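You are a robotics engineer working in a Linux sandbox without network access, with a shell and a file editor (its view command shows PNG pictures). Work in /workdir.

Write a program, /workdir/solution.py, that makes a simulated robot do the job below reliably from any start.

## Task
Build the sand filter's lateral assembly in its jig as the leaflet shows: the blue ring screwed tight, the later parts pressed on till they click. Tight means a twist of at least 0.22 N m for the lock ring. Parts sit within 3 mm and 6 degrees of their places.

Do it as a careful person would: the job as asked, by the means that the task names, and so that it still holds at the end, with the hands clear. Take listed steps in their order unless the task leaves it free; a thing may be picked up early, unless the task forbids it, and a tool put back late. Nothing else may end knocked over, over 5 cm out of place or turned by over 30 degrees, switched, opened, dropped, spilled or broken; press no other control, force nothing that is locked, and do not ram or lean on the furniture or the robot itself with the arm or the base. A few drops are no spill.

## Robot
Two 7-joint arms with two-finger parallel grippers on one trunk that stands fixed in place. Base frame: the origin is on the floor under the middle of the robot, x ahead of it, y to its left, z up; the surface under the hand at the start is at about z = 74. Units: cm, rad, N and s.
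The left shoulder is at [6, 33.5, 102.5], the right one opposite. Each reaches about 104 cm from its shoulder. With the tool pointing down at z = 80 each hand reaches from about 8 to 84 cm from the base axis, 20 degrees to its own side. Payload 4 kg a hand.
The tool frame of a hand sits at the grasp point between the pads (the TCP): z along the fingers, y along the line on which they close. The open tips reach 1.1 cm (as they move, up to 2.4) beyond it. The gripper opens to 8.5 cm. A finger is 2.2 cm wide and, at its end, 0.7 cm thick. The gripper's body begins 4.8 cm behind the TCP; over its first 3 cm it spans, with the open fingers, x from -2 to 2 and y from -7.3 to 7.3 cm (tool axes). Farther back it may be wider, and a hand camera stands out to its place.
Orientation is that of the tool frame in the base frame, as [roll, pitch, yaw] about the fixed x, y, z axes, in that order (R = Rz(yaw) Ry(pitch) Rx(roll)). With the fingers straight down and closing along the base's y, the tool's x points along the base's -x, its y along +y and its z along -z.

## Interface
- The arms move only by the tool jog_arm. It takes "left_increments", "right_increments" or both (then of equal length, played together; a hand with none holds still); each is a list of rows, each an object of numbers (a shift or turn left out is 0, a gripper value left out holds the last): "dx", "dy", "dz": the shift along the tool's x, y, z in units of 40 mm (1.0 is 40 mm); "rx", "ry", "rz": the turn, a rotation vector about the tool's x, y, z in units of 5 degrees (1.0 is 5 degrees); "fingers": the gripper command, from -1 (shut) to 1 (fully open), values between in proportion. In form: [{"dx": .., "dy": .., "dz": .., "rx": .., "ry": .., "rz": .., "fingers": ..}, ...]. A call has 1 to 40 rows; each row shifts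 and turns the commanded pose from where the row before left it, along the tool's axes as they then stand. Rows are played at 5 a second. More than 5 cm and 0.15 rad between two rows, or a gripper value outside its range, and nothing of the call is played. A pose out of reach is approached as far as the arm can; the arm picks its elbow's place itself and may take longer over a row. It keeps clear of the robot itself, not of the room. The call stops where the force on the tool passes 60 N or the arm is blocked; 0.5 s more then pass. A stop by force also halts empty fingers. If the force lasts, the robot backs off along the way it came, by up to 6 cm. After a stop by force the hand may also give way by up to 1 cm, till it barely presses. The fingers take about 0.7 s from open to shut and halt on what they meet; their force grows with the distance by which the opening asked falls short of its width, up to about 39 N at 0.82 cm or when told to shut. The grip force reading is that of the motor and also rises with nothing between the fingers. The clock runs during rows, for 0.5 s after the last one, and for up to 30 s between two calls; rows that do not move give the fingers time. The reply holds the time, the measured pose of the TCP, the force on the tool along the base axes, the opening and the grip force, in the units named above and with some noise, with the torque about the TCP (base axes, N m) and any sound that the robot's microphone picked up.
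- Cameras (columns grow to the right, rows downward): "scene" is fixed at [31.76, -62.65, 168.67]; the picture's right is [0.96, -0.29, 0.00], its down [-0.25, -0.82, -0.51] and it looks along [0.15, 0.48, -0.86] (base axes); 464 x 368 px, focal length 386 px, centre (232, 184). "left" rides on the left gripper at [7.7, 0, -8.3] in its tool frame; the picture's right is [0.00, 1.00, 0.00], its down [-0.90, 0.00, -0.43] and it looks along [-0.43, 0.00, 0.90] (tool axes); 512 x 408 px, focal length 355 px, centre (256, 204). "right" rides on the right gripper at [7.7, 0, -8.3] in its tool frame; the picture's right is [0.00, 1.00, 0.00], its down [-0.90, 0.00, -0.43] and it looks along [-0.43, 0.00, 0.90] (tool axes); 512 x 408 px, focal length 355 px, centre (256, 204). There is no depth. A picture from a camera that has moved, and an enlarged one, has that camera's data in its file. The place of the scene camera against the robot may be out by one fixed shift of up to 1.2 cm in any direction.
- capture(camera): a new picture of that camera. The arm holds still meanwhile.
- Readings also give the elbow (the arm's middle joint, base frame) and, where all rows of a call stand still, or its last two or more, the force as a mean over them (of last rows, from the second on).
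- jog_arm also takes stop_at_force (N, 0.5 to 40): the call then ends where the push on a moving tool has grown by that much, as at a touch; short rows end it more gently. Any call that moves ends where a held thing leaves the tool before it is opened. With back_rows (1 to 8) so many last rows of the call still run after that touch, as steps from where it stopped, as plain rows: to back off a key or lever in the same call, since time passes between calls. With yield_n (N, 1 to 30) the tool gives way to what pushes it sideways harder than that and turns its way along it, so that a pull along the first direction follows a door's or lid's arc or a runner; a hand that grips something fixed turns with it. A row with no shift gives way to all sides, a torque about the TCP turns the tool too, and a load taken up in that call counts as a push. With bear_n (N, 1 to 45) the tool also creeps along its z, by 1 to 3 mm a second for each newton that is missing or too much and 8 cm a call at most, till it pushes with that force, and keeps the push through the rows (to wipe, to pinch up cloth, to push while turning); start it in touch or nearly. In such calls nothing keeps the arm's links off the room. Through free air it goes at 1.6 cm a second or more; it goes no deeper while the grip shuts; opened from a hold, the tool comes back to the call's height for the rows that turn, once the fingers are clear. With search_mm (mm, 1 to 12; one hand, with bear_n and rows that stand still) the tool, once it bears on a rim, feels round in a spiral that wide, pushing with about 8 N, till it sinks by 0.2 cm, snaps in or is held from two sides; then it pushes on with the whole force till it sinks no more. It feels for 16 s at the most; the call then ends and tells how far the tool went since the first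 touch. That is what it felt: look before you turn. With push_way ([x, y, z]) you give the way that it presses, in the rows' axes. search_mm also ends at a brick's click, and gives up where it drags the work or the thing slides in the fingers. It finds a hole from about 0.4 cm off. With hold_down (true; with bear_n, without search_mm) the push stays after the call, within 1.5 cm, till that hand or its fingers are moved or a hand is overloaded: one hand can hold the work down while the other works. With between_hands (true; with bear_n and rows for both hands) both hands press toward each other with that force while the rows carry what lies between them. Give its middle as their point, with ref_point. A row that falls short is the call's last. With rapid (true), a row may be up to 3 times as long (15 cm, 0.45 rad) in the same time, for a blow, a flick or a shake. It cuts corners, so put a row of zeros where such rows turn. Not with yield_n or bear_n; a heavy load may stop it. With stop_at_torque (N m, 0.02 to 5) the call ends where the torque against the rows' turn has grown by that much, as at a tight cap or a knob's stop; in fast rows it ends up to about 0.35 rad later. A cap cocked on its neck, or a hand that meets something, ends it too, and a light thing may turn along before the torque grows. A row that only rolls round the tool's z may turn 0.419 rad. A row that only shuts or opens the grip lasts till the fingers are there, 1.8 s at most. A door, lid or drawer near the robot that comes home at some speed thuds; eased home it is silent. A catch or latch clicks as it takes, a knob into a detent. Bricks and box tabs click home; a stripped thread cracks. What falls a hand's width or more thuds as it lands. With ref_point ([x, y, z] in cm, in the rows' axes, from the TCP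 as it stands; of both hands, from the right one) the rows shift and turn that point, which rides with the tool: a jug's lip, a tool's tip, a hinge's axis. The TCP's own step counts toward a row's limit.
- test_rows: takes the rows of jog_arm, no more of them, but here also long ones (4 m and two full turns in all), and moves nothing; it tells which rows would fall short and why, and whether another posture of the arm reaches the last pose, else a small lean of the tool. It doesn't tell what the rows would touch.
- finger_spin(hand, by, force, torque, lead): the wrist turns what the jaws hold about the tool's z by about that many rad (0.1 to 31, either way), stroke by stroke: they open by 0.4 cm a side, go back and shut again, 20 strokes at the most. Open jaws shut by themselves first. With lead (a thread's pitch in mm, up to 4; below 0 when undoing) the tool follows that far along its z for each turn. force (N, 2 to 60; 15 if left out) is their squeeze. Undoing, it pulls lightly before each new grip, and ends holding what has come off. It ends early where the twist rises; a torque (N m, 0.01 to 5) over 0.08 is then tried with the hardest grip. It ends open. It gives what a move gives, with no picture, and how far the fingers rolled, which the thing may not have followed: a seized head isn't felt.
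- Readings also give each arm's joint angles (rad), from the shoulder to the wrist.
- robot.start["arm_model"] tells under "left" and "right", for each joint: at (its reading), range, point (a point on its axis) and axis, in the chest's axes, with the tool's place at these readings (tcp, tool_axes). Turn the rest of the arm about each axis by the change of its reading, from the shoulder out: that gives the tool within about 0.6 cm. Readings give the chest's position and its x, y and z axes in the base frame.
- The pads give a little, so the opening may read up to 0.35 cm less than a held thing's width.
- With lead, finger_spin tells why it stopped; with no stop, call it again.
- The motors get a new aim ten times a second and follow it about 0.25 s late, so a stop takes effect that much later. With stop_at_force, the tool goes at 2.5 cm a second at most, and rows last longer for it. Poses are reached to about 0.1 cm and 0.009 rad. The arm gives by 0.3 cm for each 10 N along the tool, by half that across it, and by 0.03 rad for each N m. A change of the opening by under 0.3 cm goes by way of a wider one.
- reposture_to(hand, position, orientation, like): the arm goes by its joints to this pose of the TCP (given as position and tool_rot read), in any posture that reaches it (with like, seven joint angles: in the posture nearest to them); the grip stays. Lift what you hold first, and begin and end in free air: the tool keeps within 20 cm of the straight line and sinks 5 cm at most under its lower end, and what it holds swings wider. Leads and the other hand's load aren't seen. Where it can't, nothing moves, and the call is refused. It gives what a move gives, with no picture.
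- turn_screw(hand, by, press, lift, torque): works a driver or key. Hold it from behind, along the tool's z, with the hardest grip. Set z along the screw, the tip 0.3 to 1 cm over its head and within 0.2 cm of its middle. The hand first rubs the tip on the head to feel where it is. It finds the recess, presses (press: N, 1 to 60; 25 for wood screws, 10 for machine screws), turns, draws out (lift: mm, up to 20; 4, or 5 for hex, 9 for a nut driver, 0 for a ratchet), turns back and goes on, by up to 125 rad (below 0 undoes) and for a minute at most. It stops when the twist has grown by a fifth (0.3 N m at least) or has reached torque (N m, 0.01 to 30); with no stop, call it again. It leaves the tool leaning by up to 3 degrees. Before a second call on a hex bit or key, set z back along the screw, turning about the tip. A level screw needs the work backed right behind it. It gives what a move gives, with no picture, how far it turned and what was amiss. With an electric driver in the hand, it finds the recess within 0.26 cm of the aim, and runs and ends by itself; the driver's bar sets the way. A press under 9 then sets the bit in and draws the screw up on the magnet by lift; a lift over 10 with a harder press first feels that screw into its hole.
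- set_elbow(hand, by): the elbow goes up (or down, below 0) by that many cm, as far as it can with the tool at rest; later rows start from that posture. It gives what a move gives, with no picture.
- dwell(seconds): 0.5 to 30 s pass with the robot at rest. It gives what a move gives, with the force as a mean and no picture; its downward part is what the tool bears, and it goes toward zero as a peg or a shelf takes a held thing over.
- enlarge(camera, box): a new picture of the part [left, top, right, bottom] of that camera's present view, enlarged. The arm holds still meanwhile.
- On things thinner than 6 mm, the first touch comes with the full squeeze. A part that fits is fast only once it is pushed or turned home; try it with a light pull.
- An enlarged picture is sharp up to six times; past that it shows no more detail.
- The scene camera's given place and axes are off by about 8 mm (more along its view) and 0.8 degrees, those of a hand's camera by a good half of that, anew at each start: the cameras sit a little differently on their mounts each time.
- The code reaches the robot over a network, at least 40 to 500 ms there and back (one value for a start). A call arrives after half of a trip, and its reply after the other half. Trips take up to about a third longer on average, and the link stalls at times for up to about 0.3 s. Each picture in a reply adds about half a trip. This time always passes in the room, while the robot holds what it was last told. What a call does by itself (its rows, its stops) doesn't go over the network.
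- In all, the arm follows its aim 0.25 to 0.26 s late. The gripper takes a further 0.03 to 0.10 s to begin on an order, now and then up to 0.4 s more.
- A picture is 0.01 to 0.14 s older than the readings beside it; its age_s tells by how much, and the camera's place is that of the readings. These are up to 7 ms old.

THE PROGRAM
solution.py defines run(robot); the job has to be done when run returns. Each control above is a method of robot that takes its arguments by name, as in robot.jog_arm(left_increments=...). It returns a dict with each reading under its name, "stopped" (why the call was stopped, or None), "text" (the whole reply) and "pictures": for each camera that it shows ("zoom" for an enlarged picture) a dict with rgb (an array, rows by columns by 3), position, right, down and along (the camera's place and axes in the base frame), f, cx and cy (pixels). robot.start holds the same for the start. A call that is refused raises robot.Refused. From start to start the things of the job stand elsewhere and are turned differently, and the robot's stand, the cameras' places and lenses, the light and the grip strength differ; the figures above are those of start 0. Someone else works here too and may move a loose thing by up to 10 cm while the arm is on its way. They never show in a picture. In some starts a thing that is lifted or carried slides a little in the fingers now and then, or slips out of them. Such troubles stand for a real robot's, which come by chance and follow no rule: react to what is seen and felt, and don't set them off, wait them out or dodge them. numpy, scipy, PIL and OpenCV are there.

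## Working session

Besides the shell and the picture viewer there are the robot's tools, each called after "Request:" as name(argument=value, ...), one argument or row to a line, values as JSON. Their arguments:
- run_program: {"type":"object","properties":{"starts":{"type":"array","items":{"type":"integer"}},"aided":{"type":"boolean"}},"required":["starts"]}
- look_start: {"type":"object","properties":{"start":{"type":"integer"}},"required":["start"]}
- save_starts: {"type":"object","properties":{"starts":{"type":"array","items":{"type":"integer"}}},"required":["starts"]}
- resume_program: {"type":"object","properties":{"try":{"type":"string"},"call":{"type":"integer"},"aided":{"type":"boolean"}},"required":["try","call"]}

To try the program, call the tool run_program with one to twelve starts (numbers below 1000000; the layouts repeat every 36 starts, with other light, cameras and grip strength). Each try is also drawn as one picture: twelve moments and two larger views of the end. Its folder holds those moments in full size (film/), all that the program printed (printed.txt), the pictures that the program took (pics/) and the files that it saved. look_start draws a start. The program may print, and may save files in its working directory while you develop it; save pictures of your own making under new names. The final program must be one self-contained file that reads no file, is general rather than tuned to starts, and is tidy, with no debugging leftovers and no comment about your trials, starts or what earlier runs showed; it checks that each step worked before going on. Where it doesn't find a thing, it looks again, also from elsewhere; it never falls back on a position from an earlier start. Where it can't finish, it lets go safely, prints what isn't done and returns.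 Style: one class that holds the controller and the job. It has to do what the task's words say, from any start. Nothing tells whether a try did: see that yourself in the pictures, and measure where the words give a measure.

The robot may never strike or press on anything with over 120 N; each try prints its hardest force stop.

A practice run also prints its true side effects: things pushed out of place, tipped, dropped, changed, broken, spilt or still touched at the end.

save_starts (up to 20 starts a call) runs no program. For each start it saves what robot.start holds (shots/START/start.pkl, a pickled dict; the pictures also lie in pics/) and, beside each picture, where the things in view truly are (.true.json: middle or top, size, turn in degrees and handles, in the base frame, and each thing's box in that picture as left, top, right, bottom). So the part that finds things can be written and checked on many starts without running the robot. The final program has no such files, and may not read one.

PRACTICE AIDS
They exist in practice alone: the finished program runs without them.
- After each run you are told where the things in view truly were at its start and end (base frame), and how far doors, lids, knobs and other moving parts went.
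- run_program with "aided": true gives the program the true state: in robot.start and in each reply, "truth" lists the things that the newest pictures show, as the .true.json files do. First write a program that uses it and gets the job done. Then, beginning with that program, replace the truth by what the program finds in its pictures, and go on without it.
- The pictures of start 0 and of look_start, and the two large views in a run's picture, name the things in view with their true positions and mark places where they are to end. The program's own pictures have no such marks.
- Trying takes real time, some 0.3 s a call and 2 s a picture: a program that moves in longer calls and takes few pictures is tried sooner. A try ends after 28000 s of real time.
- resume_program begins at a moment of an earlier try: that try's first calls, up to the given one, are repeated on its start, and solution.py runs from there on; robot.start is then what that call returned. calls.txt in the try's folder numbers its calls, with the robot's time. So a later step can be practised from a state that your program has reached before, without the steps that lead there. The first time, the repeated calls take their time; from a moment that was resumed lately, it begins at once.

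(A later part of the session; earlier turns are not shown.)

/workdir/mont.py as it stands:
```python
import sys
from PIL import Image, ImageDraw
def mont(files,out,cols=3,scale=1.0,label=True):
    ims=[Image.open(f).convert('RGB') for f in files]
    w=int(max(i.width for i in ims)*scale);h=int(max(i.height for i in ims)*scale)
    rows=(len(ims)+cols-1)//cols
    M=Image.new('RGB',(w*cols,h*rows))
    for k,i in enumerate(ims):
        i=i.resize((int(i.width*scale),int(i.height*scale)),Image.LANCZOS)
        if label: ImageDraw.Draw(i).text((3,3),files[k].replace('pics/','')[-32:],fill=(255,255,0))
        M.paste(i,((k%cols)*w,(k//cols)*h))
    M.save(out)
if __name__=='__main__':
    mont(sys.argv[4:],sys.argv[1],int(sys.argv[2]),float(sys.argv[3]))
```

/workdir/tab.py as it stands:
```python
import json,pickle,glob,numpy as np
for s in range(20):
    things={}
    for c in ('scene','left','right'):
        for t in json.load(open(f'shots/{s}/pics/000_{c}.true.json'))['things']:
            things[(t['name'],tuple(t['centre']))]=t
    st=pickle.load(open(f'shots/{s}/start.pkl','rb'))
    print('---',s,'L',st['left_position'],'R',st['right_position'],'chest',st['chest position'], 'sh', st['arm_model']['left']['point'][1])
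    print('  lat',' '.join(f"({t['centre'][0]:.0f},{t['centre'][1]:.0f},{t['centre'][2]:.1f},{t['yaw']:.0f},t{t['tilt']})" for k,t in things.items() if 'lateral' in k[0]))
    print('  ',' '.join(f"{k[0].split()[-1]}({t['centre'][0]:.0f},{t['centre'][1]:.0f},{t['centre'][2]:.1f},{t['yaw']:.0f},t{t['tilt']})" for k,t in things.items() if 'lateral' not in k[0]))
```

```bash
cd /workdir && python3 tab.py && cat shots/0/pics/000_scene.true.json | head -c 2500 && python3 -c "
import pickle
s=pickle.load(open('shots/0/start.pkl','rb'))
print(s.keys()); print(s['arm_model']); print(s['text'][:1500])"
```

```text
--- 0 L [43.04, 16.15, 106.49] R [43.23, -15.68, 106.55] chest [-0.0, 0.01, 102.48] sh [6.02, 33.54, 0.0]
  lat (37,36,75.2,98,t1) (30,-6,75.2,-83,t144) (35,11,75.2,176,t1) (50,35,75.2,-164,t1) (36,-31,76.1,-90,t1) (36,-21,75.2,171,t1) (69,-16,75.2,-115,t1) (39,-44,75.2,-109,t1)
   cover(64,21,74.9,-49,t0) ring(68,-3,74.8,-27,t0) standpipe(50,-26,84.4,6,t0) tube(64,-28,82.0,-58,t0) screen(46,-42,75.3,30,t0) cup(56,-44,76.5,174,t0) shield(69,40,75.4,-133,t0) hub(50,-6,78.5,-90,t0)
--- 1 L [47.17, 27.01, 104.98] R [52.2, -15.0, 102.08] chest [-0.0, -0.0, 102.48] sh [5.77, 33.49, 0.0]
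  lat (37,4,75.2,-77,t1) (41,29,76.1,-3,t1) (40,19,75.2,-155,t1) (65,46,75.2,-80,t1) (46,-34,75.2,-139,t1) (42,-13,75.8,31,t13) (72,-8,75.2,-29,t1) (56,-21,76.1,-90,t1) (48,-21,74.6,-90,t0) (48,30,74.6,-90,t0)
   cover(69,29,74.9,-51,t0) ring(51,44,74.8,137,t0) standpipe(67,-33,83.5,92,t0) tube(69,-18,82.0,-93,t0) cup(59,-35,76.5,-13,t0) shield(41,45,75.4,-53,t0)
--- 2 L [41.96, 18.76, 110.78] R [44.39, -11.92, 106.63] chest [0.01, -0.0, 102.49] sh [5.95, 33.53, 0.0]
  lat (52,38,75.2,33,t1) (50,20,76.1,95,t1) (42,12,75.2,109,t1) (77,32,75.2,103,t1) (47,-46,75.2,-8,t1) (57,-26,76.1,177,t1) (77,-13,75.2,32,t1) (54,-45,75.3,-43,t36)
   cover(74,18,74.9,-80,t0) ring(67,32,74.8,-82,t0) standpipe(60,-16,84.7,-90,t0) tube(74,-30,82.0,-101,t0) screen(66,-50,75.3,17,t0) cup(74,-48,76.5,-45,t0) shield(67,41,75.4,55,t0) hub(60,-6,78.5,-90,t0)
--- 3 L [48.26, 40.04, 109.27] R [37.5, -3.06, 108.55] chest [-0.0, -0.01, 102.46] sh [6.29, 33.45, 0.0]
  lat (34,35,76.1,94,t1) (42,31,76.2,91,t1) (41,56,75.2,179,t1) (48,36,76.1,94,t1) (37,-3,75.2,147,t1) (43,-34,75.2,-86,t1) (31,-15,75.2,-84,t1) (58,-16,75.2,-71,t144) (41,35,74.6,-86,t0)
   cover(64,38,74.9,-108,t0) ring(64,53,74.8,-147,t0) standpipe(58,-34,83.5,101,t0) tube(64,-9,82.0,-92,t0) screen(35,-26,75.3,-110,t0) cup(50,-31,76.5,162,t0) shield(52,52,75.4,-67,t0)
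--- 4 L [49.42, 22.61, 106.37] R [44.69, -10.85, 104.58] chest [-0.0, 0.01, 102.48] sh [5.94, 33.53, 0.0]
  lat (28,32,76.1,55,t1) (35,27,76.1,96,t1) (36,18,75.2,-4,t126) (45,25,76.1,-79,t2) (29,-15,75.6,92,t9) (61,-14,75.2,13,t1) (66,-32,75.2,-74,t1) (47,-24,76.1,-85,t1)
   cover(59,26,74.9,-48,t0) ring(53,41,74.8,-34,t0) standpipe(55,2,84.7,-32,t0) tube(56,-24,82.0,-85,t0) screen(46,-36,75.3,-96,t0) cup(36,-39,76.5,-165,t0) shield(43,46,75.4,125,t0) hub(44,-0,78.5,-90,t0)
--- 5 L [45.06, 30.41, 106.1] R [44.96, -9.73, 103.32] chest [0.02, 0.01, 102.47] sh [5.61, 33.37, 0.0]
  lat (32,14,75.2,-77,t1) (40,23,76.1,-89,t1) (45,24,76.1,89,t1) (50,24,76.1,89,t1) (55,-24,75.2,72,t1) (40,-28,76.1,-79,t1) (44,-27,76.1,-79,t1) (42,-42,75.2,-157,t1)
   cover(62,24,74.9,-50,t0) ring(54,48,74.8,-44,t0) standpipe(34,-11,83.5,67,t0) tube(63,-20,82.0,-79,t0) screen(64,-13,75.3,3,t0) cup(82,-32,76.5,-54,t0) shield(44,39,75.4,14,t0) hub(50,-0,78.5,-90,t0)
--- 6 L [49.02, 23.46, 100.57] R [44.24, -12.61, 105.91] chest [-0.0, -0.01, 102.48] sh [5.74, 33.47, 0.0]
  lat (41,25,76.1,90,t1) (50,17,75.2,-1,t1) (69,14,75.2,133,t1) (40,36,75.2,169,t1) (36,-18,75.2,86,t1) (37,10,75.2,75,t1) (48,-40,75.2,-88,t1) (71,-14,75.2,78,t144) (48,25,74.6,-90,t0)
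   cover(68,30,74.9,-169,t0) ring(44,44,74.8,15,t0) standpipe(75,-33,83.5,29,t0) tube(64,-29,82.0,-86,t0) screen(39,-40,75.3,-23,t0) cup(54,-39,76.5,94,t0) shield(59,46,75.4,131,t0)
--- 7 L [42.43, 17.73, 109.29] R [41.14, -20.52, 108.51] chest [-0.01, -0.01, 102.49] sh [5.96, 33.54, 0.0]
  lat (36,20,76.1,90,t1) (41,20,76.1,90,t1) (32,7,75.2,-83,t1) (46,39,75.2,64,t1) (36,-31,76.1,-30,t1) (34,-19,75.2,112,t1) (46,-45,75.2,-8,t1) (71,-27,75.2,87,t1) (44,20,74.6,-90,t0)
   cover(66,22,74.9,-57,t0) ring(67,38,74.8,173,t0) standpipe(61,-23,83.5,107,t0) tube(62,-28,82.0,-97,t0) screen(32,-43,75.3,135,t0) cup(61,-46,76.5,15,t0) shield(37,34,75.4,-92,t0)
--- 8 L [46.83, 43.63, 105.05] R [45.48, -6.76, 102.27] chest [-0.01, -0.01, 102.48] sh [6.09, 33.53, 0.0]
  lat (32,26,75.8,71,t7) (63,56,75.2,14,t1) (44,35,76.1,90,t1) (49,34,76.1,-88,t1) (44,-12,76.1,-89,t1) (32,-23,75.2,94,t1) (49,-17,76.1,-90,t1) (54,-17,76.1,-90,t1) (47,-17,74.6,-90,t0)
   cover(61,36,74.9,19,t0) ring(36,53,74.8,64,t0) standpipe(62,-7,78.0,172,t83) tube(71,-12,82.0,-111,t0) screen(62,-9,75.3,126,t0) cup(56,-29,76.5,0,t0) shield(46,52,75.4,21,t0)
--- 9 L [45.06, 30.42, 103.67] R [53.63, -8.61, 102.0] chest [-0.01, -0.01, 102.49] sh [5.61, 33.37, 0.0]
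  lat (36,18,75.2,70,t1) (40,33,76.1,84,t1) (45,33,76.1,84,t1) (57,34,75.7,32,t112) (36,-25,76.1,93,t1) (65,-35,75.2,92,t1) (38,-13,75.2,-5,t1) (61,-21,75.2,-93,t1)
   cover(62,23,74.9,-118,t0) ring(71,44,74.8,-135,t0) standpipe(68,2,83.5,-139,t0) tube(72,-15,82.0,-124,t0) screen(69,-33,75.3,8,t0) cup(38,-35,76.5,95,t0) shield(40,48,75.4,-114,t0) hub(50,4,78.5,-90,t0)
--- 10 L [49.74, 38.2, 100.45] R [45.52, -6.49, 102.96] chest [0.01, 0.01, 102.49] sh [6.22, 33.49, 0.0]
  lat (39,19,75.6,-125,t7) (57,53,75.2,156,t1) (51,30,76.1,90,t1) (56,43,75.2,171,t1) (38,-5,75.2,-80,t1) (40,-36,75.2,69,t1) (67,-15,75.2,-3,t1) (53,-42,75.2,140,t1) (48,30,74.6,-90,t0)
   cover(67,24,74.9,-85,t0) ring(69,43,74.8,170,t0) standpipe(85,-38,75.6,44,t90) tube(71,-22,82.0,-92,t0) screen(51,-12,75.3,-78,t0) cup(63,-33,76.5,97,t0) shield(41,49,75.4,54,t0)
--- 11 L [50.52, 20.02, 101.71] R [49.8, -21.67, 101.21] chest [-0.01, -0.01, 102.47] sh [5.93, 33.53, 0.0]
  lat (45,26,75.9,102,t9) (42,10,75.2,-79,t54) (55,18,76.1,88,t1) (60,18,76.1,88,t1) (45,-22,75.2,167,t1) (51,-31,76.1,-90,t1) (56,-31,76.1,-90,t1) (50,-44,75.2,-90,t1) (53,18,74.6,-92,t0) (54,-31,74.6,-90,t0)
   cover(75,16,74.9,86,t0) ring(63,31,74.8,-69,t0) standpipe(79,-26,83.5,-49,t0) tube(74,-23,82.0,-110,t0) cup(81,-43,76.5,-115,t0) shield(52,44,75.4,-99,t0)
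--- 12 L [50.3, 20.56, 100.24] R [43.64, -14.46, 110.68] chest [0.02, 0.02, 102.48] sh [5.85, 33.52, 0.0]
  lat (41,17,75.2,24,t1) (71,26,75.2,-164,t1) (51,30,76.1,90,t1) (70,16,75.2,-15,t1) (39,-32,75.8,-117,t7) (75,-1,75.2,105,t1) (68,-36,75.2,-117,t1) (65,-10,75.2,31,t1) (48,30,74.6,-90,t0)
   cover(69,50,74.9,140,t0) ring(50,48,74.8,8,t0) standpipe(77,-24,83.5,-166,t0) tube(68,-18,82.0,-90,t0) screen(79,-30,75.3,-58,t0) cup(53,-39,76.5,-93,t0) shield(73,35,75.4,-40,t0)
--- 13 L [43.74, 14.15, 108.39] R [48.72, -24.12, 105.07] chest [-0.01, -0.01, 102.48] sh [6.05, 33.53, 0.0]
  lat (46,11,75.2,9,t1) (36,5,75.2,-87,t1) (37,19,75.2,-88,t1) (71,-1,75.2,-70,t1) (43,-32,76.1,-90,t1) (46,-46,75.2,-177,t1) (41,-18,75.2,-61,t1) (52,-32,76.1,154,t1) (50,-32,74.6,-90,t0)
   cover(69,16,74.9,-8,t0) ring(69,36,74.8,-146,t0) standpipe(75,-42,83.5,5,t0) tube(71,-31,82.0,-88,t0) screen(60,-42,75.3,-88,t0) cup(68,-48,76.5,-173,t0) shield(49,34,75.4,96,t0)
--- 14 L [54.97, 31.86, 100.27] R [49.43, -22.6, 102.88] chest [-0.01, 0.0, 102.49] sh [5.77, 33.48, 0.0]
  lat (40,8,75.2,-153,t1) (46,20,76.1,90,t1) (51,20,76.1,90,t1) (43,34,75.2,76,t1) (42,-18,75.2,143,t1) (38,-50,75.2,160,t54) (61,-22,75.2,8,t1) (56,-31,76.1,-90,t1) (48,20,74.6,-90,t0)
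   cover(68,23,74.9,-41,t0) ring(69,43,74.8,128,t0) standpipe(55,-47,75.7,0,t89) tube(79,-23,82.0,-72,t0) screen(75,-37,75.3,-133,t0) cup(63,-43,76.5,68,t0) shield(59,40,75.4,20,t0)
--- 15 L [45.17, 30.28, 106.01] R [37.53, -2.42, 103.59] chest [-0.0, 0.0, 102.47] sh [5.62, 33.38, 0.0]
  lat (38,38,76.0,76,t9) (41,17,75.2,39,t1) (50,31,76.1,-3,t1) (62,53,75.2,-151,t1) (37,-24,75.2,-93,t1) (49,-21,76.1,-109,t1) (38,-3,75.2,94,t1) (58,-24,76.1,-109,t1) (47,31,74.6,-89,t0)
   cover(71,23,74.9,73,t0) ring(81,42,74.8,138,t0) standpipe(76,-12,75.8,34,t89) tube(71,-16,82.0,-114,t0) screen(80,-29,75.3,-150,t0) cup(52,-36,76.5,-27,t0) shield(49,44,75.4,-179,t0)
--- 16 L [42.54, 17.39, 106.6] R [51.45, -17.54, 101.33] chest [-0.02, -0.01, 102.48] sh [6.02, 33.54, 0.0]
  lat (51,27,76.1,92,t1) (48,8,75.2,-110,t1) (60,16,75.2,-172,t144) (86,38,75.2,9,t1) (52,-14,75.2,132,t1) (46,-27,75.2,85,t1) (60,-40,75.2,160,t1) (66,-26,76.1,-90,t1) (58,-26,74.6,-90,t0)
   cover(78,25,74.9,-53,t0) ring(50,44,74.8,35,t0) standpipe(86,-34,83.5,-127,t0) tube(81,-16,82.0,-96,t0) screen(70,-40,75.3,-75,t0) cup(78,-34,76.5,-11,t0) shield(61,44,75.4,176,t0)
--- 17 L [46.93, 41.58, 106.75] R [37.63, -0.76, 106.26] chest [-0.02, -0.01, 102.48] sh [6.31, 33.44, 0.0]
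  lat (37,36,76.1,92,t1) (42,36,76.1,92,t1) (31,23,75.2,96,t1) (51,36,76.1,92,t1) (30,-19,75.2,88,t162) (42,-17,76.1,-91,t1) (65,-3,75.2,37,t1) (56,-18,75.2,103,t144) (44,36,74.6,-88,t0)
   cover(65,28,74.9,16,t0) ring(69,42,74.8,171,t0) standpipe(69,10,83.5,8,t0) tube(62,-14,82.0,-90,t0) screen(70,-17,75.3,-81,t0) cup(45,-28,76.5,-177,t0) shield(45,50,75.4,-92,t0)
--- 18 L [49.84, 38.05, 107.85] R [45.75, -4.52, 100.24] chest [0.01, 0.01, 102.49] sh [6.25, 33.48, 0.0]
  lat (34,39,76.1,81,t1) (39,38,76.1,81,t1) (38,25,75.2,3,t1) (73,50,75.2,116,t1) (37,-38,75.2,45,t54) (40,-32,75.2,160,t54) (56,-8,75.2,2,t1) (31,9,75.2,84,t1)
   cover(62,34,74.9,-50,t0) ring(61,48,74.8,-70,t0) standpipe(70,-19,83.5,109,t0) tube(62,-14,82.0,-90,t0) screen(72,-30,75.3,35,t0) cup(55,-32,76.5,-86,t0) shield(44,57,75.4,-29,t0) hub(50,10,78.5,-90,t0)
--- 19 L [47.25, 26.82, 105.24] R [50.62, -19.78, 103.65] chest [-0.02, -0.0, 102.48] sh [5.92, 33.53, 0.0]
  lat (31,9,75.2,-141,t1) (46,39,75.2,-73,t1) (40,21,76.1,90,t1) (45,21,76.1,90,t1) (32,-30,76.1,-85,t1) (37,-42,75.2,24,t1) (61,-17,75.2,95,t1) (36,-49,75.2,13,t1)
   cover(58,19,74.9,-56,t0) ring(63,35,74.8,-93,t0) standpipe(67,-38,83.5,151,t0) tube(57,-28,82.0,-91,t0) screen(27,-18,75.3,165,t0) cup(56,-44,76.5,162,t0) shield(38,40,75.4,-158,t0) hub(44,-6,78.5,-90,t0)
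{"time_s": 0.0, "things": [{"name": "slotted lateral", "centre": [36.8, 36.1, 75.2], "size": [10.9, 2.6, 2.6], "yaw": 98.0, "tilt": 1, "foot_top_z": [73.9, 76.6], "box": [152, 64, 169, 89]}, {"name": "slotted lateral", "centre": [30.4, -5.5, 75.2], "size": [10.9, 2.6, 2.6], "yaw": -83.0, "tilt": 144, "foot_top_z": [73.4, 77.1], "box": [160, 164, 180, 199]}, {"name": "slotted lateral", "centre": [34.9, 11.4, 75.2], "size": [10.9, 2.6, 2.6], "yaw": 176.0, "tilt": 1, "foot_top_z": [73.9, 76.6], "box": [154, 125, 190, 140]}, {"name": "slotted lateral", "centre": [49.7, 34.8, 75.2], "size": [10.9, 2.6, 2.6], "yaw": -164.0, "tilt": 1, "foot_top_z": [73.9, 76.6]}, {"name": "slotted lateral", "centre": [36.3, -31.0, 76.1], "size": [10.9, 2.6, 2.6], "yaw": -90.0, "tilt": 1, "foot_top_z": [74.8, 77.5], "box": [205, 234, 226, 277]}, {"name": "slotted lateral", "centre": [36.3, -20.7, 75.2], "size": [10.9, 2.6, 2.6], "yaw": 171.0, "tilt": 1, "foot_top_z": [73.9, 76.6], "box": [184, 214, 226, 229]}, {"name": "slotted lateral", "centre": [69.0, -16.0, 75.2], "size": [10.9, 2.6, 2.6], "yaw": -115.0, "tilt": 1, "foot_top_z": [73.9, 76.6], "box": [305, 157, 315, 193]}, {"name": "slotted lateral", "centre": [38.8, -44.3, 75.2], "size": [10.9, 2.6, 2.6], "yaw": -109.0, "tilt": 1, "foot_top_z": [73.9, 76.6], "box": [236, 280, 247, 329]}, {"name": "hub cover", "centre": [64.3, 20.6, 74.9], "size": [11.9, 11.9, 1.8], "yaw": -49.0, "tilt": 0, "foot_top_z": [74.0, 75.8], "box": [241, 78, 269, 105]}, {"name": "lock ring", "centre": [68.2, -3.4, 74.8], "size": [5.8, 5.8, 1.6], "yaw": -27.0, "tilt": 0, "foot_top_z": [74.0, 75.6], "box": [281, 134, 300, 152]}, {"name": "standpipe", "centre": [50.5, -25.9, 84.4], "size": [3.8, 3.8, 19.0], "yaw": 6.0, "tilt": 0, "foot_top_z": [74.9, 93.9], "box": [255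, 183, 274, 229]}, {"name": "air bleed tube", "centre": [63.8, -28.4, 82.0], "size": [1.2, 1.2, 12.5], "yaw": -58.0, "tilt": 0, "foot_top_z": [75.8, 88.3], "box": [311, 193, 322, 215]}, {"name": "bleed screen", "centre": [46.4, -42.2, 75.3], "size": [1.6, 1.6, 2.6], "yaw": 30.0, "tilt": 0, "foot_top_z": [74.0, 76.6], "box": [265, 282, 272, 291]}, {"name": "diffuser cup", "centre": [56.3, -44.2, 76.5], "size": [5.6, 5.6, 5.0], "yaw": 174.0, "tilt": 0, "foot_top_z": [74.0, 79.0], "box": [299, 266, 323, 291]}, {"name": "sand shield", "centre": [69.3, 40.1, 75.4], "size": [5.6, 5.6, 2.8], "yaw": -133.0, "tilt": 0, "foot_top_z": [74.0, 76.8], "box": [239, 42, 255, 55]}, {"name": "filter hub", "dict_keys(['stopped', 'text', 'clock', 'left_position', 'left_tool_rot', 'left_wrist_force', 'left_torque', 'left_gripper_width', 'left_grasp_force', 'left_joint angles', 'left_elbow', 'right_position', 'right_tool_rot', 'right_wrist_force', 'right_torque', 'right_gripper_width', 'right_grasp_force', 'right_joint angles', 'right_elbow', 'chest position', 'chest axes', 'pictures', 'arm_model'])
{'left': {'at': [0.04555, 0.27524, -0.50423, 1.51198, 0.13369, 1.38858, 2.58326], 'range': [[-3.05433, 3.05433], [-2.19911, 2.19911], [-3.05433, 3.05433], [0.03491, 2.53073], [-3.05433, 3.05433], [-2.04204, 2.04204], [-3.05433, 3.05433]], 'point': [[6.0, 33.0, -12.84], [6.02, 33.54, 0.0], [11.77, 33.91, 20.25], [17.16, 33.11, 40.58], [34.23, 21.71, 36.89], [43.05, 16.18, 34.97], [43.05, 16.16, 18.22]], 'axis': [[0.0, 0.0, -1.0], [0.0455, 0.999, 0.0], [0.2716, -0.0124, 0.9623], [0.5043, 0.8535, -0.1313], [0.8343, -0.5208, -0.181], [0.5295, 0.8483, -0.0002], [0.0001, -0.0002, -1.0]], 'slides': [False, False, False, False, False, False, False], 'tcp': [43.05, 16.16, 4.02], 'tool_axes': [[-1.0, -0.0003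, -0.0001], [-0.0003, 1.0, -0.0003], [0.0001, -0.0002, -1.0]]}, 'right': {'at': [-0.12444, 0.33336, -0.77859, 1.494, 0.23492, 1.41005, 2.47802], 'range': [[-3.05433, 3.05433], [-2.19911, 2.19911], [-3.05433, 3.05433], [0.03491, 2.53073], [-3.05433, 3.05433], [-2.04204, 2.04204], [-3.05433, 3.05433]], 'point': [[6.0, -33.0, -12.84], [5.93, -33.53, 0.0], [12.68, -35.02, 19.88], [19.15, -35.37, 39.91], [34.99, -22.19, 36.72], [43.22, -15.73, 35.03], [43.21, -15.71, 18.29]], 'axis': [[0.0, 0.0, 1.0], [0.1241, 0.9923, 0.0], [-0.3247, 0.0406, -0.945], [-0.5701, 0.7888, 0.2298], [-0.7774, -0.6084, 0.1597], [-0.6163, 0.7875, -0.0001], [-0.0003, -0.0001, 1.0]], 'slides': [False, False, False, False, False, False, False], 'tcp': [43.21, -15.71, 4.08], 'tool_axes': [[-1.0, -0.0004, -0.0003], [-0.0004, 1.0, 0.0001], [0.0003, 0.0001, -1.0]]}}
clock: 0.0
left_position: [43.04, 16.15, 106.49]
left_tool_rot: [-3.141, 0.0, -3.142]
left_wrist_force: [0.2, 0.5, 0.0]
left_torque: [-0.02, 0.0, -0.03]
left_gripper_width: 8.5
left_grasp_force: 0.0
left_joint angles: [0.045, 0.276, -0.504, 1.511, 0.134, 1.389, 2.583]
left_elbow: [16.97, 33.01, 143.14]
right_position: [43.23, -15.68, 106.55]
right_tool_rot: [3.142, 0.0, -3.142]
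right_wrist_force: [-0.3, -0.3, 0.1]
right_torque: [0.01, -0.01, -0.01]
right_gripper_width: 8.52
right_grasp_force: 0.1
right_joint angles: [-0.124, 0.333, -0.778, 1.494, 0.236, 1.41, 2.478]
right_elbow: [19.35, -35.32, 142.4]
chest position: [-0.0, 0.01, 102.48]
chest axes: [[1.0, 0.0004, 0.0], [-0.0004, 1.0, 0.0], [0.0, 0.0, 1.0]]
```

```bash
cd /workdir && python3 mont.py v/a.png 3 1.0 shots/0/pics/000_scene.png shots/0/pics/000_left.png shots/0/pics/000_right.png shots/8/pics/000_scene.png shots/8/pics/000_left.png shots/8/pics/000_right.png shots/2/pics/000_scene.png shots/2/pics/000_left.png shots/2/pics/000_right.png
```

```text
(no output)
```

View /workdir/v/a.png

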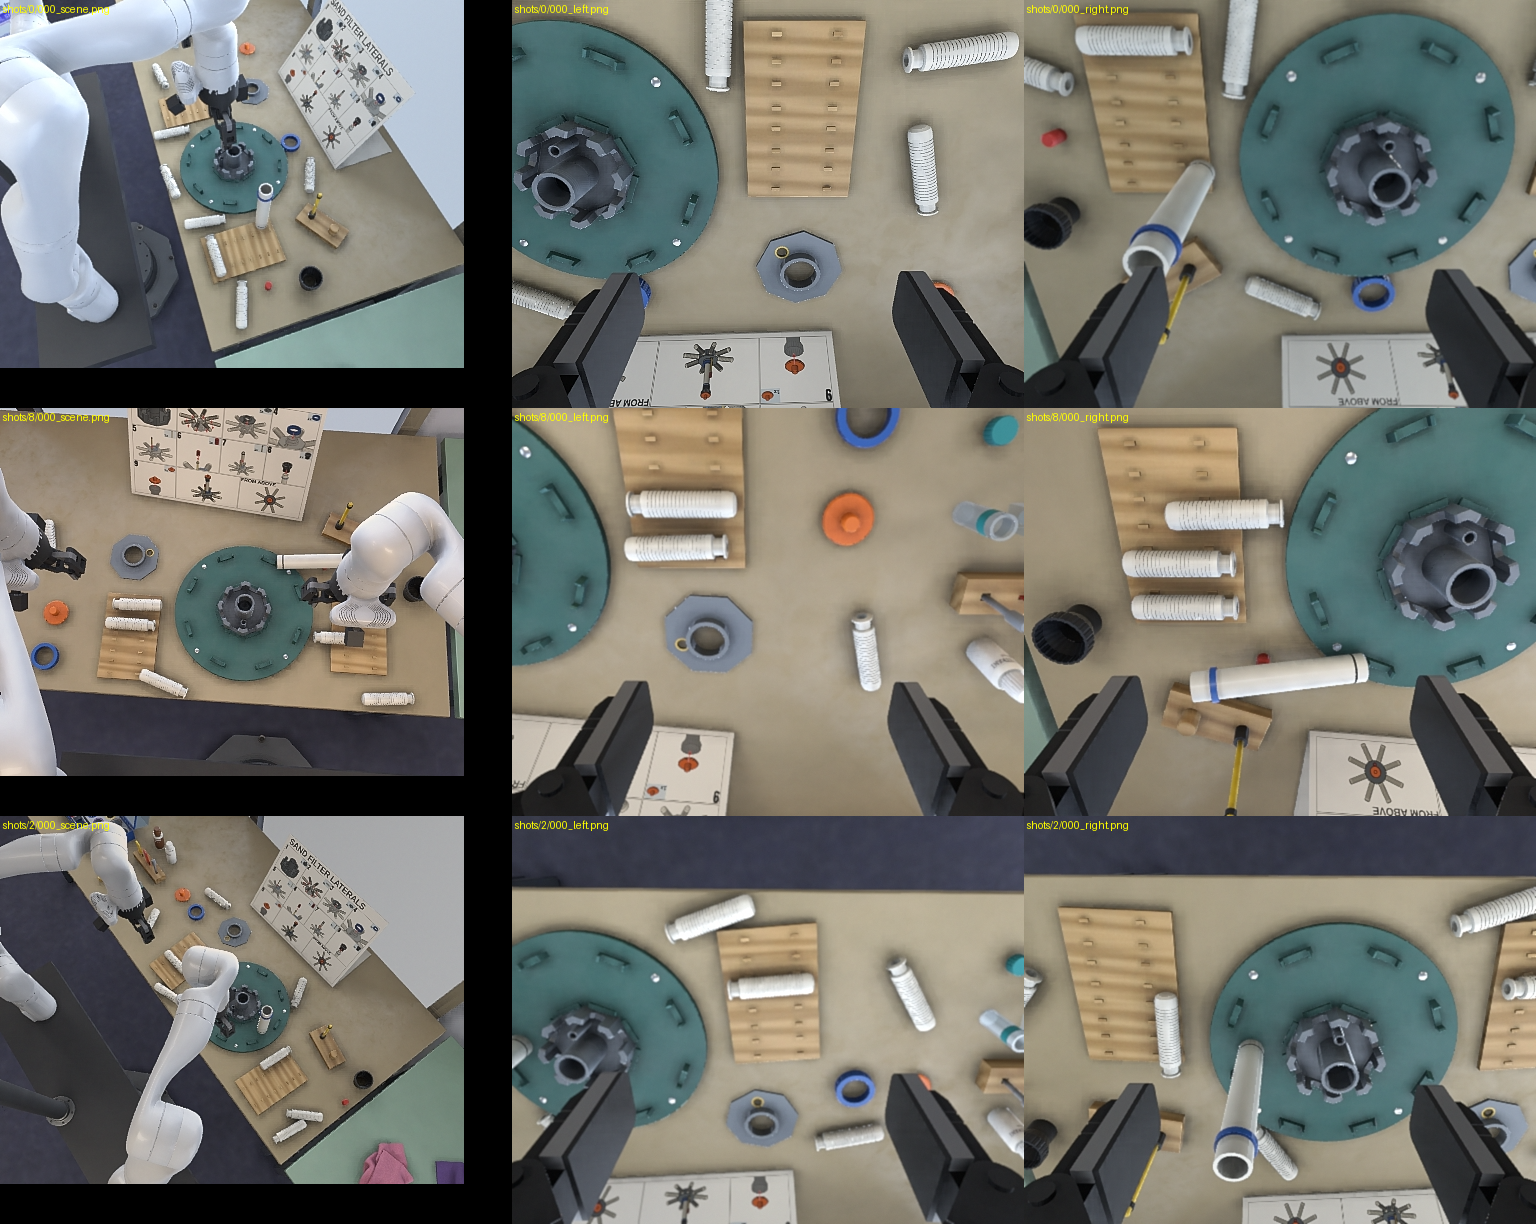

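```bash
cd /workdir
python3 - <<'E'
import json
for s in range(20):
    o={}
    for c in ('scene','left','right'):
        for t in json.load(open(f'/workdir/shots/{s}/pics/000_{c}.true.json'))['things']:
            o[t['name']]=t
    print(s,[(n,t['centre'],t['size'],t['yaw']) for n,t in o.items() if not any(k in n for k in ('slotted','cover','ring','pipe','tube','screen','cup','shield'))])
E
cat exp2.py | head -120
```

```text
0 [('filter hub', [49.5, -5.5, 78.5], [11.9, 11.9, 6.6], -90.0)]
1 [('lateral board', [48.5, 30.0, 74.6], [12.4, 19.4, 1.3], -90.0)]
2 [('filter hub', [59.5, -5.5, 78.5], [11.9, 11.9, 6.6], -90.0)]
3 [('lateral board', [41.2, 35.1, 74.6], [12.4, 19.4, 1.3], -86.0)]
4 [('filter hub', [44.5, -0.5, 78.5], [11.9, 11.9, 6.6], -90.0)]
5 [('filter hub', [49.5, -0.5, 78.5], [11.9, 11.9, 6.6], -90.0)]
6 [('lateral board', [48.5, 25.0, 74.6], [12.4, 19.4, 1.3], -90.0)]
7 [('lateral board', [43.5, 20.0, 74.6], [12.4, 19.4, 1.3], -90.0)]
8 [('lateral board', [46.8, -16.8, 74.6], [12.4, 19.4, 1.3], -90.0)]
9 [('filter hub', [49.5, 4.5, 78.5], [11.9, 11.9, 6.6], -90.0)]
10 [('lateral board', [48.5, 30.0, 74.6], [12.4, 19.4, 1.3], -90.0)]
11 [('lateral board', [53.5, -31.0, 74.6], [12.4, 19.4, 1.3], -90.0)]
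12 [('lateral board', [48.5, 30.0, 74.6], [12.4, 19.4, 1.3], -90.0)]
13 [('lateral board', [49.8, -31.9, 74.6], [12.4, 19.4, 1.3], -90.0)]
14 [('lateral board', [48.5, 20.0, 74.6], [12.4, 19.4, 1.3], -90.0)]
15 [('lateral board', [47.2, 30.7, 74.6], [12.4, 19.4, 1.3], -89.0)]
16 [('lateral board', [58.5, -26.0, 74.6], [12.4, 19.4, 1.3], -90.0)]
17 [('lateral board', [44.0, 35.8, 74.6], [12.4, 19.4, 1.3], -88.0)]
18 [('filter hub', [49.5, 9.5, 78.5], [11.9, 11.9, 6.6], -90.0)]
19 [('filter hub', [44.5, -5.5, 78.5], [11.9, 11.9, 6.6], -90.0)]
def run(robot):
    b=B(robot); h='right'
    b.r=robot.dwell(seconds=0.5)
    b.move(h,[45,-10,104])
    pick2(b,h,'standpipe',[50.5,-25.9],9.75,frame(np.pi/2),5,105)
    b.move(h,H+[0,0,105],frame(0)); b.move(h,H+[0,0,102.5]);robot.capture(camera=h); tr(b,'pipe')
    b.move(h,H+[0,0,95],step=0.2,stop_at_force=3); brief(b,h,'pipe'); tr(b,'pipe'); robot.capture(camera=h)
    if 'snap' not in b.r['text']: search(b,h,20); tr(b,'pipe')
    b.grip(h,5); b.move(h,H+[0,0,106]); tr(b,'pipe')
    b.move(h,[56,-44,106],frame(0))
    pick2(b,h,'cup',[56.3,-44.2],3.2,frame(0),7.5,106)
    b.move(h,H+[0,0,106],frame(0)); b.move(h,H+[0,0,103.5]);robot.capture(camera=h); tr(b,'cup')
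    b.move(h,H+[0,0,97],step=0.2,stop_at_force=3); brief(b,h,'cup'); tr(b,'cup'); robot.capture(camera=h)
    if 'snap' not in b.r['text']: search(b,h,20); tr(b,'cup')
    b.grip(h,7.5); b.move(h,H+[0,0,108]); tr(b,'cup'); b.move(h,[40,-45,110],frame(2))
    h='left'
    pick2(b,h,'shield',[69.3,40.1],2.0,frame(0),4,108)
    b.move(h,H+[0,0,108],frame(0)); b.move(h,H+[0,0,105.5]);robot.capture(camera=h); tr(b,'shield')
    b.move(h,H+[0,0,100],step=0.2,stop_at_force=3); brief(b,h,'shield'); tr(b,'shield'); robot.capture(camera=h)
    if 'snap' not in b.r['text']: search(b,h,20); tr(b,'shield')
    b.grip(h,4); b.move(h,H+[0,0,109]); tr(b,'shield');robot.capture(camera=h)
```

```bash
cd /workdir && ls runs/014_start0 runs/014_start0/pics | head -40; head -30 runs/014_start0/calls.txt; df -h /workdir | tail -1; cat runs/014_start0/pics/$(ls runs/014_start0/pics | grep json | tail -1)
```

```text
runs/014_start0:
calls.txt
film
film.png
pics
printed.txt
solution.py

runs/014_start0/pics:
174_right.json
174_right.png
176_right.json
176_right.png
183_right.json
183_right.png
186_right.json
186_right.png
187_scene.json
187_scene.png
189_scene.json
189_scene.png
190_right.json
190_right.png
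192_scene.json
192_scene.png
195_scene.json
195_scene.png
198_right.json
198_right.png
200_right.json
200_right.png
206_right.json
206_right.png
210_right.json
210_right.png
211_scene.json
211_scene.png
213_scene.json
213_scene.png
214_right.json
1 2.2 s jog_arm
2 7.8 s jog_arm
3 8.7 s jog_arm
4 10.5 s jog_arm
5 11.6 s jog_arm
6 12.8 s jog_arm
7 13.8 s jog_arm
8 13.8 s capture
9 16.6 s jog_arm
10 17.4 s jog_arm
11 17.5 s capture
12 21.4 s jog_arm
13 21.5 s capture
14 22.5 s jog_arm
15 23.8 s jog_arm
16 23.8 s capture
17 23.9 s capture
18 26.1 s jog_arm
19 27.1 s jog_arm
20 29.2 s jog_arm
21 30.3 s jog_arm
22 31.5 s jog_arm
23 32.5 s jog_arm
24 32.5 s capture
25 34.1 s jog_arm
26 35.0 s jog_arm
27 35.1 s capture
28 38.4 s jog_arm
29 38.5 s capture
30 39.5 s jog_arm
/dev/vda        252G  1.6G   80G   2% /
{"position": [57.13, -5.56, 117.36], "right": [-0.0002, -1.0, 0.0007], "down": [-0.9036, 0.0006, 0.4283], "along": [-0.4283, -0.0005, -0.9036], "f": 355.2, "cx": 256.0, "cy": 204.0, "age_s": 0.049}
```

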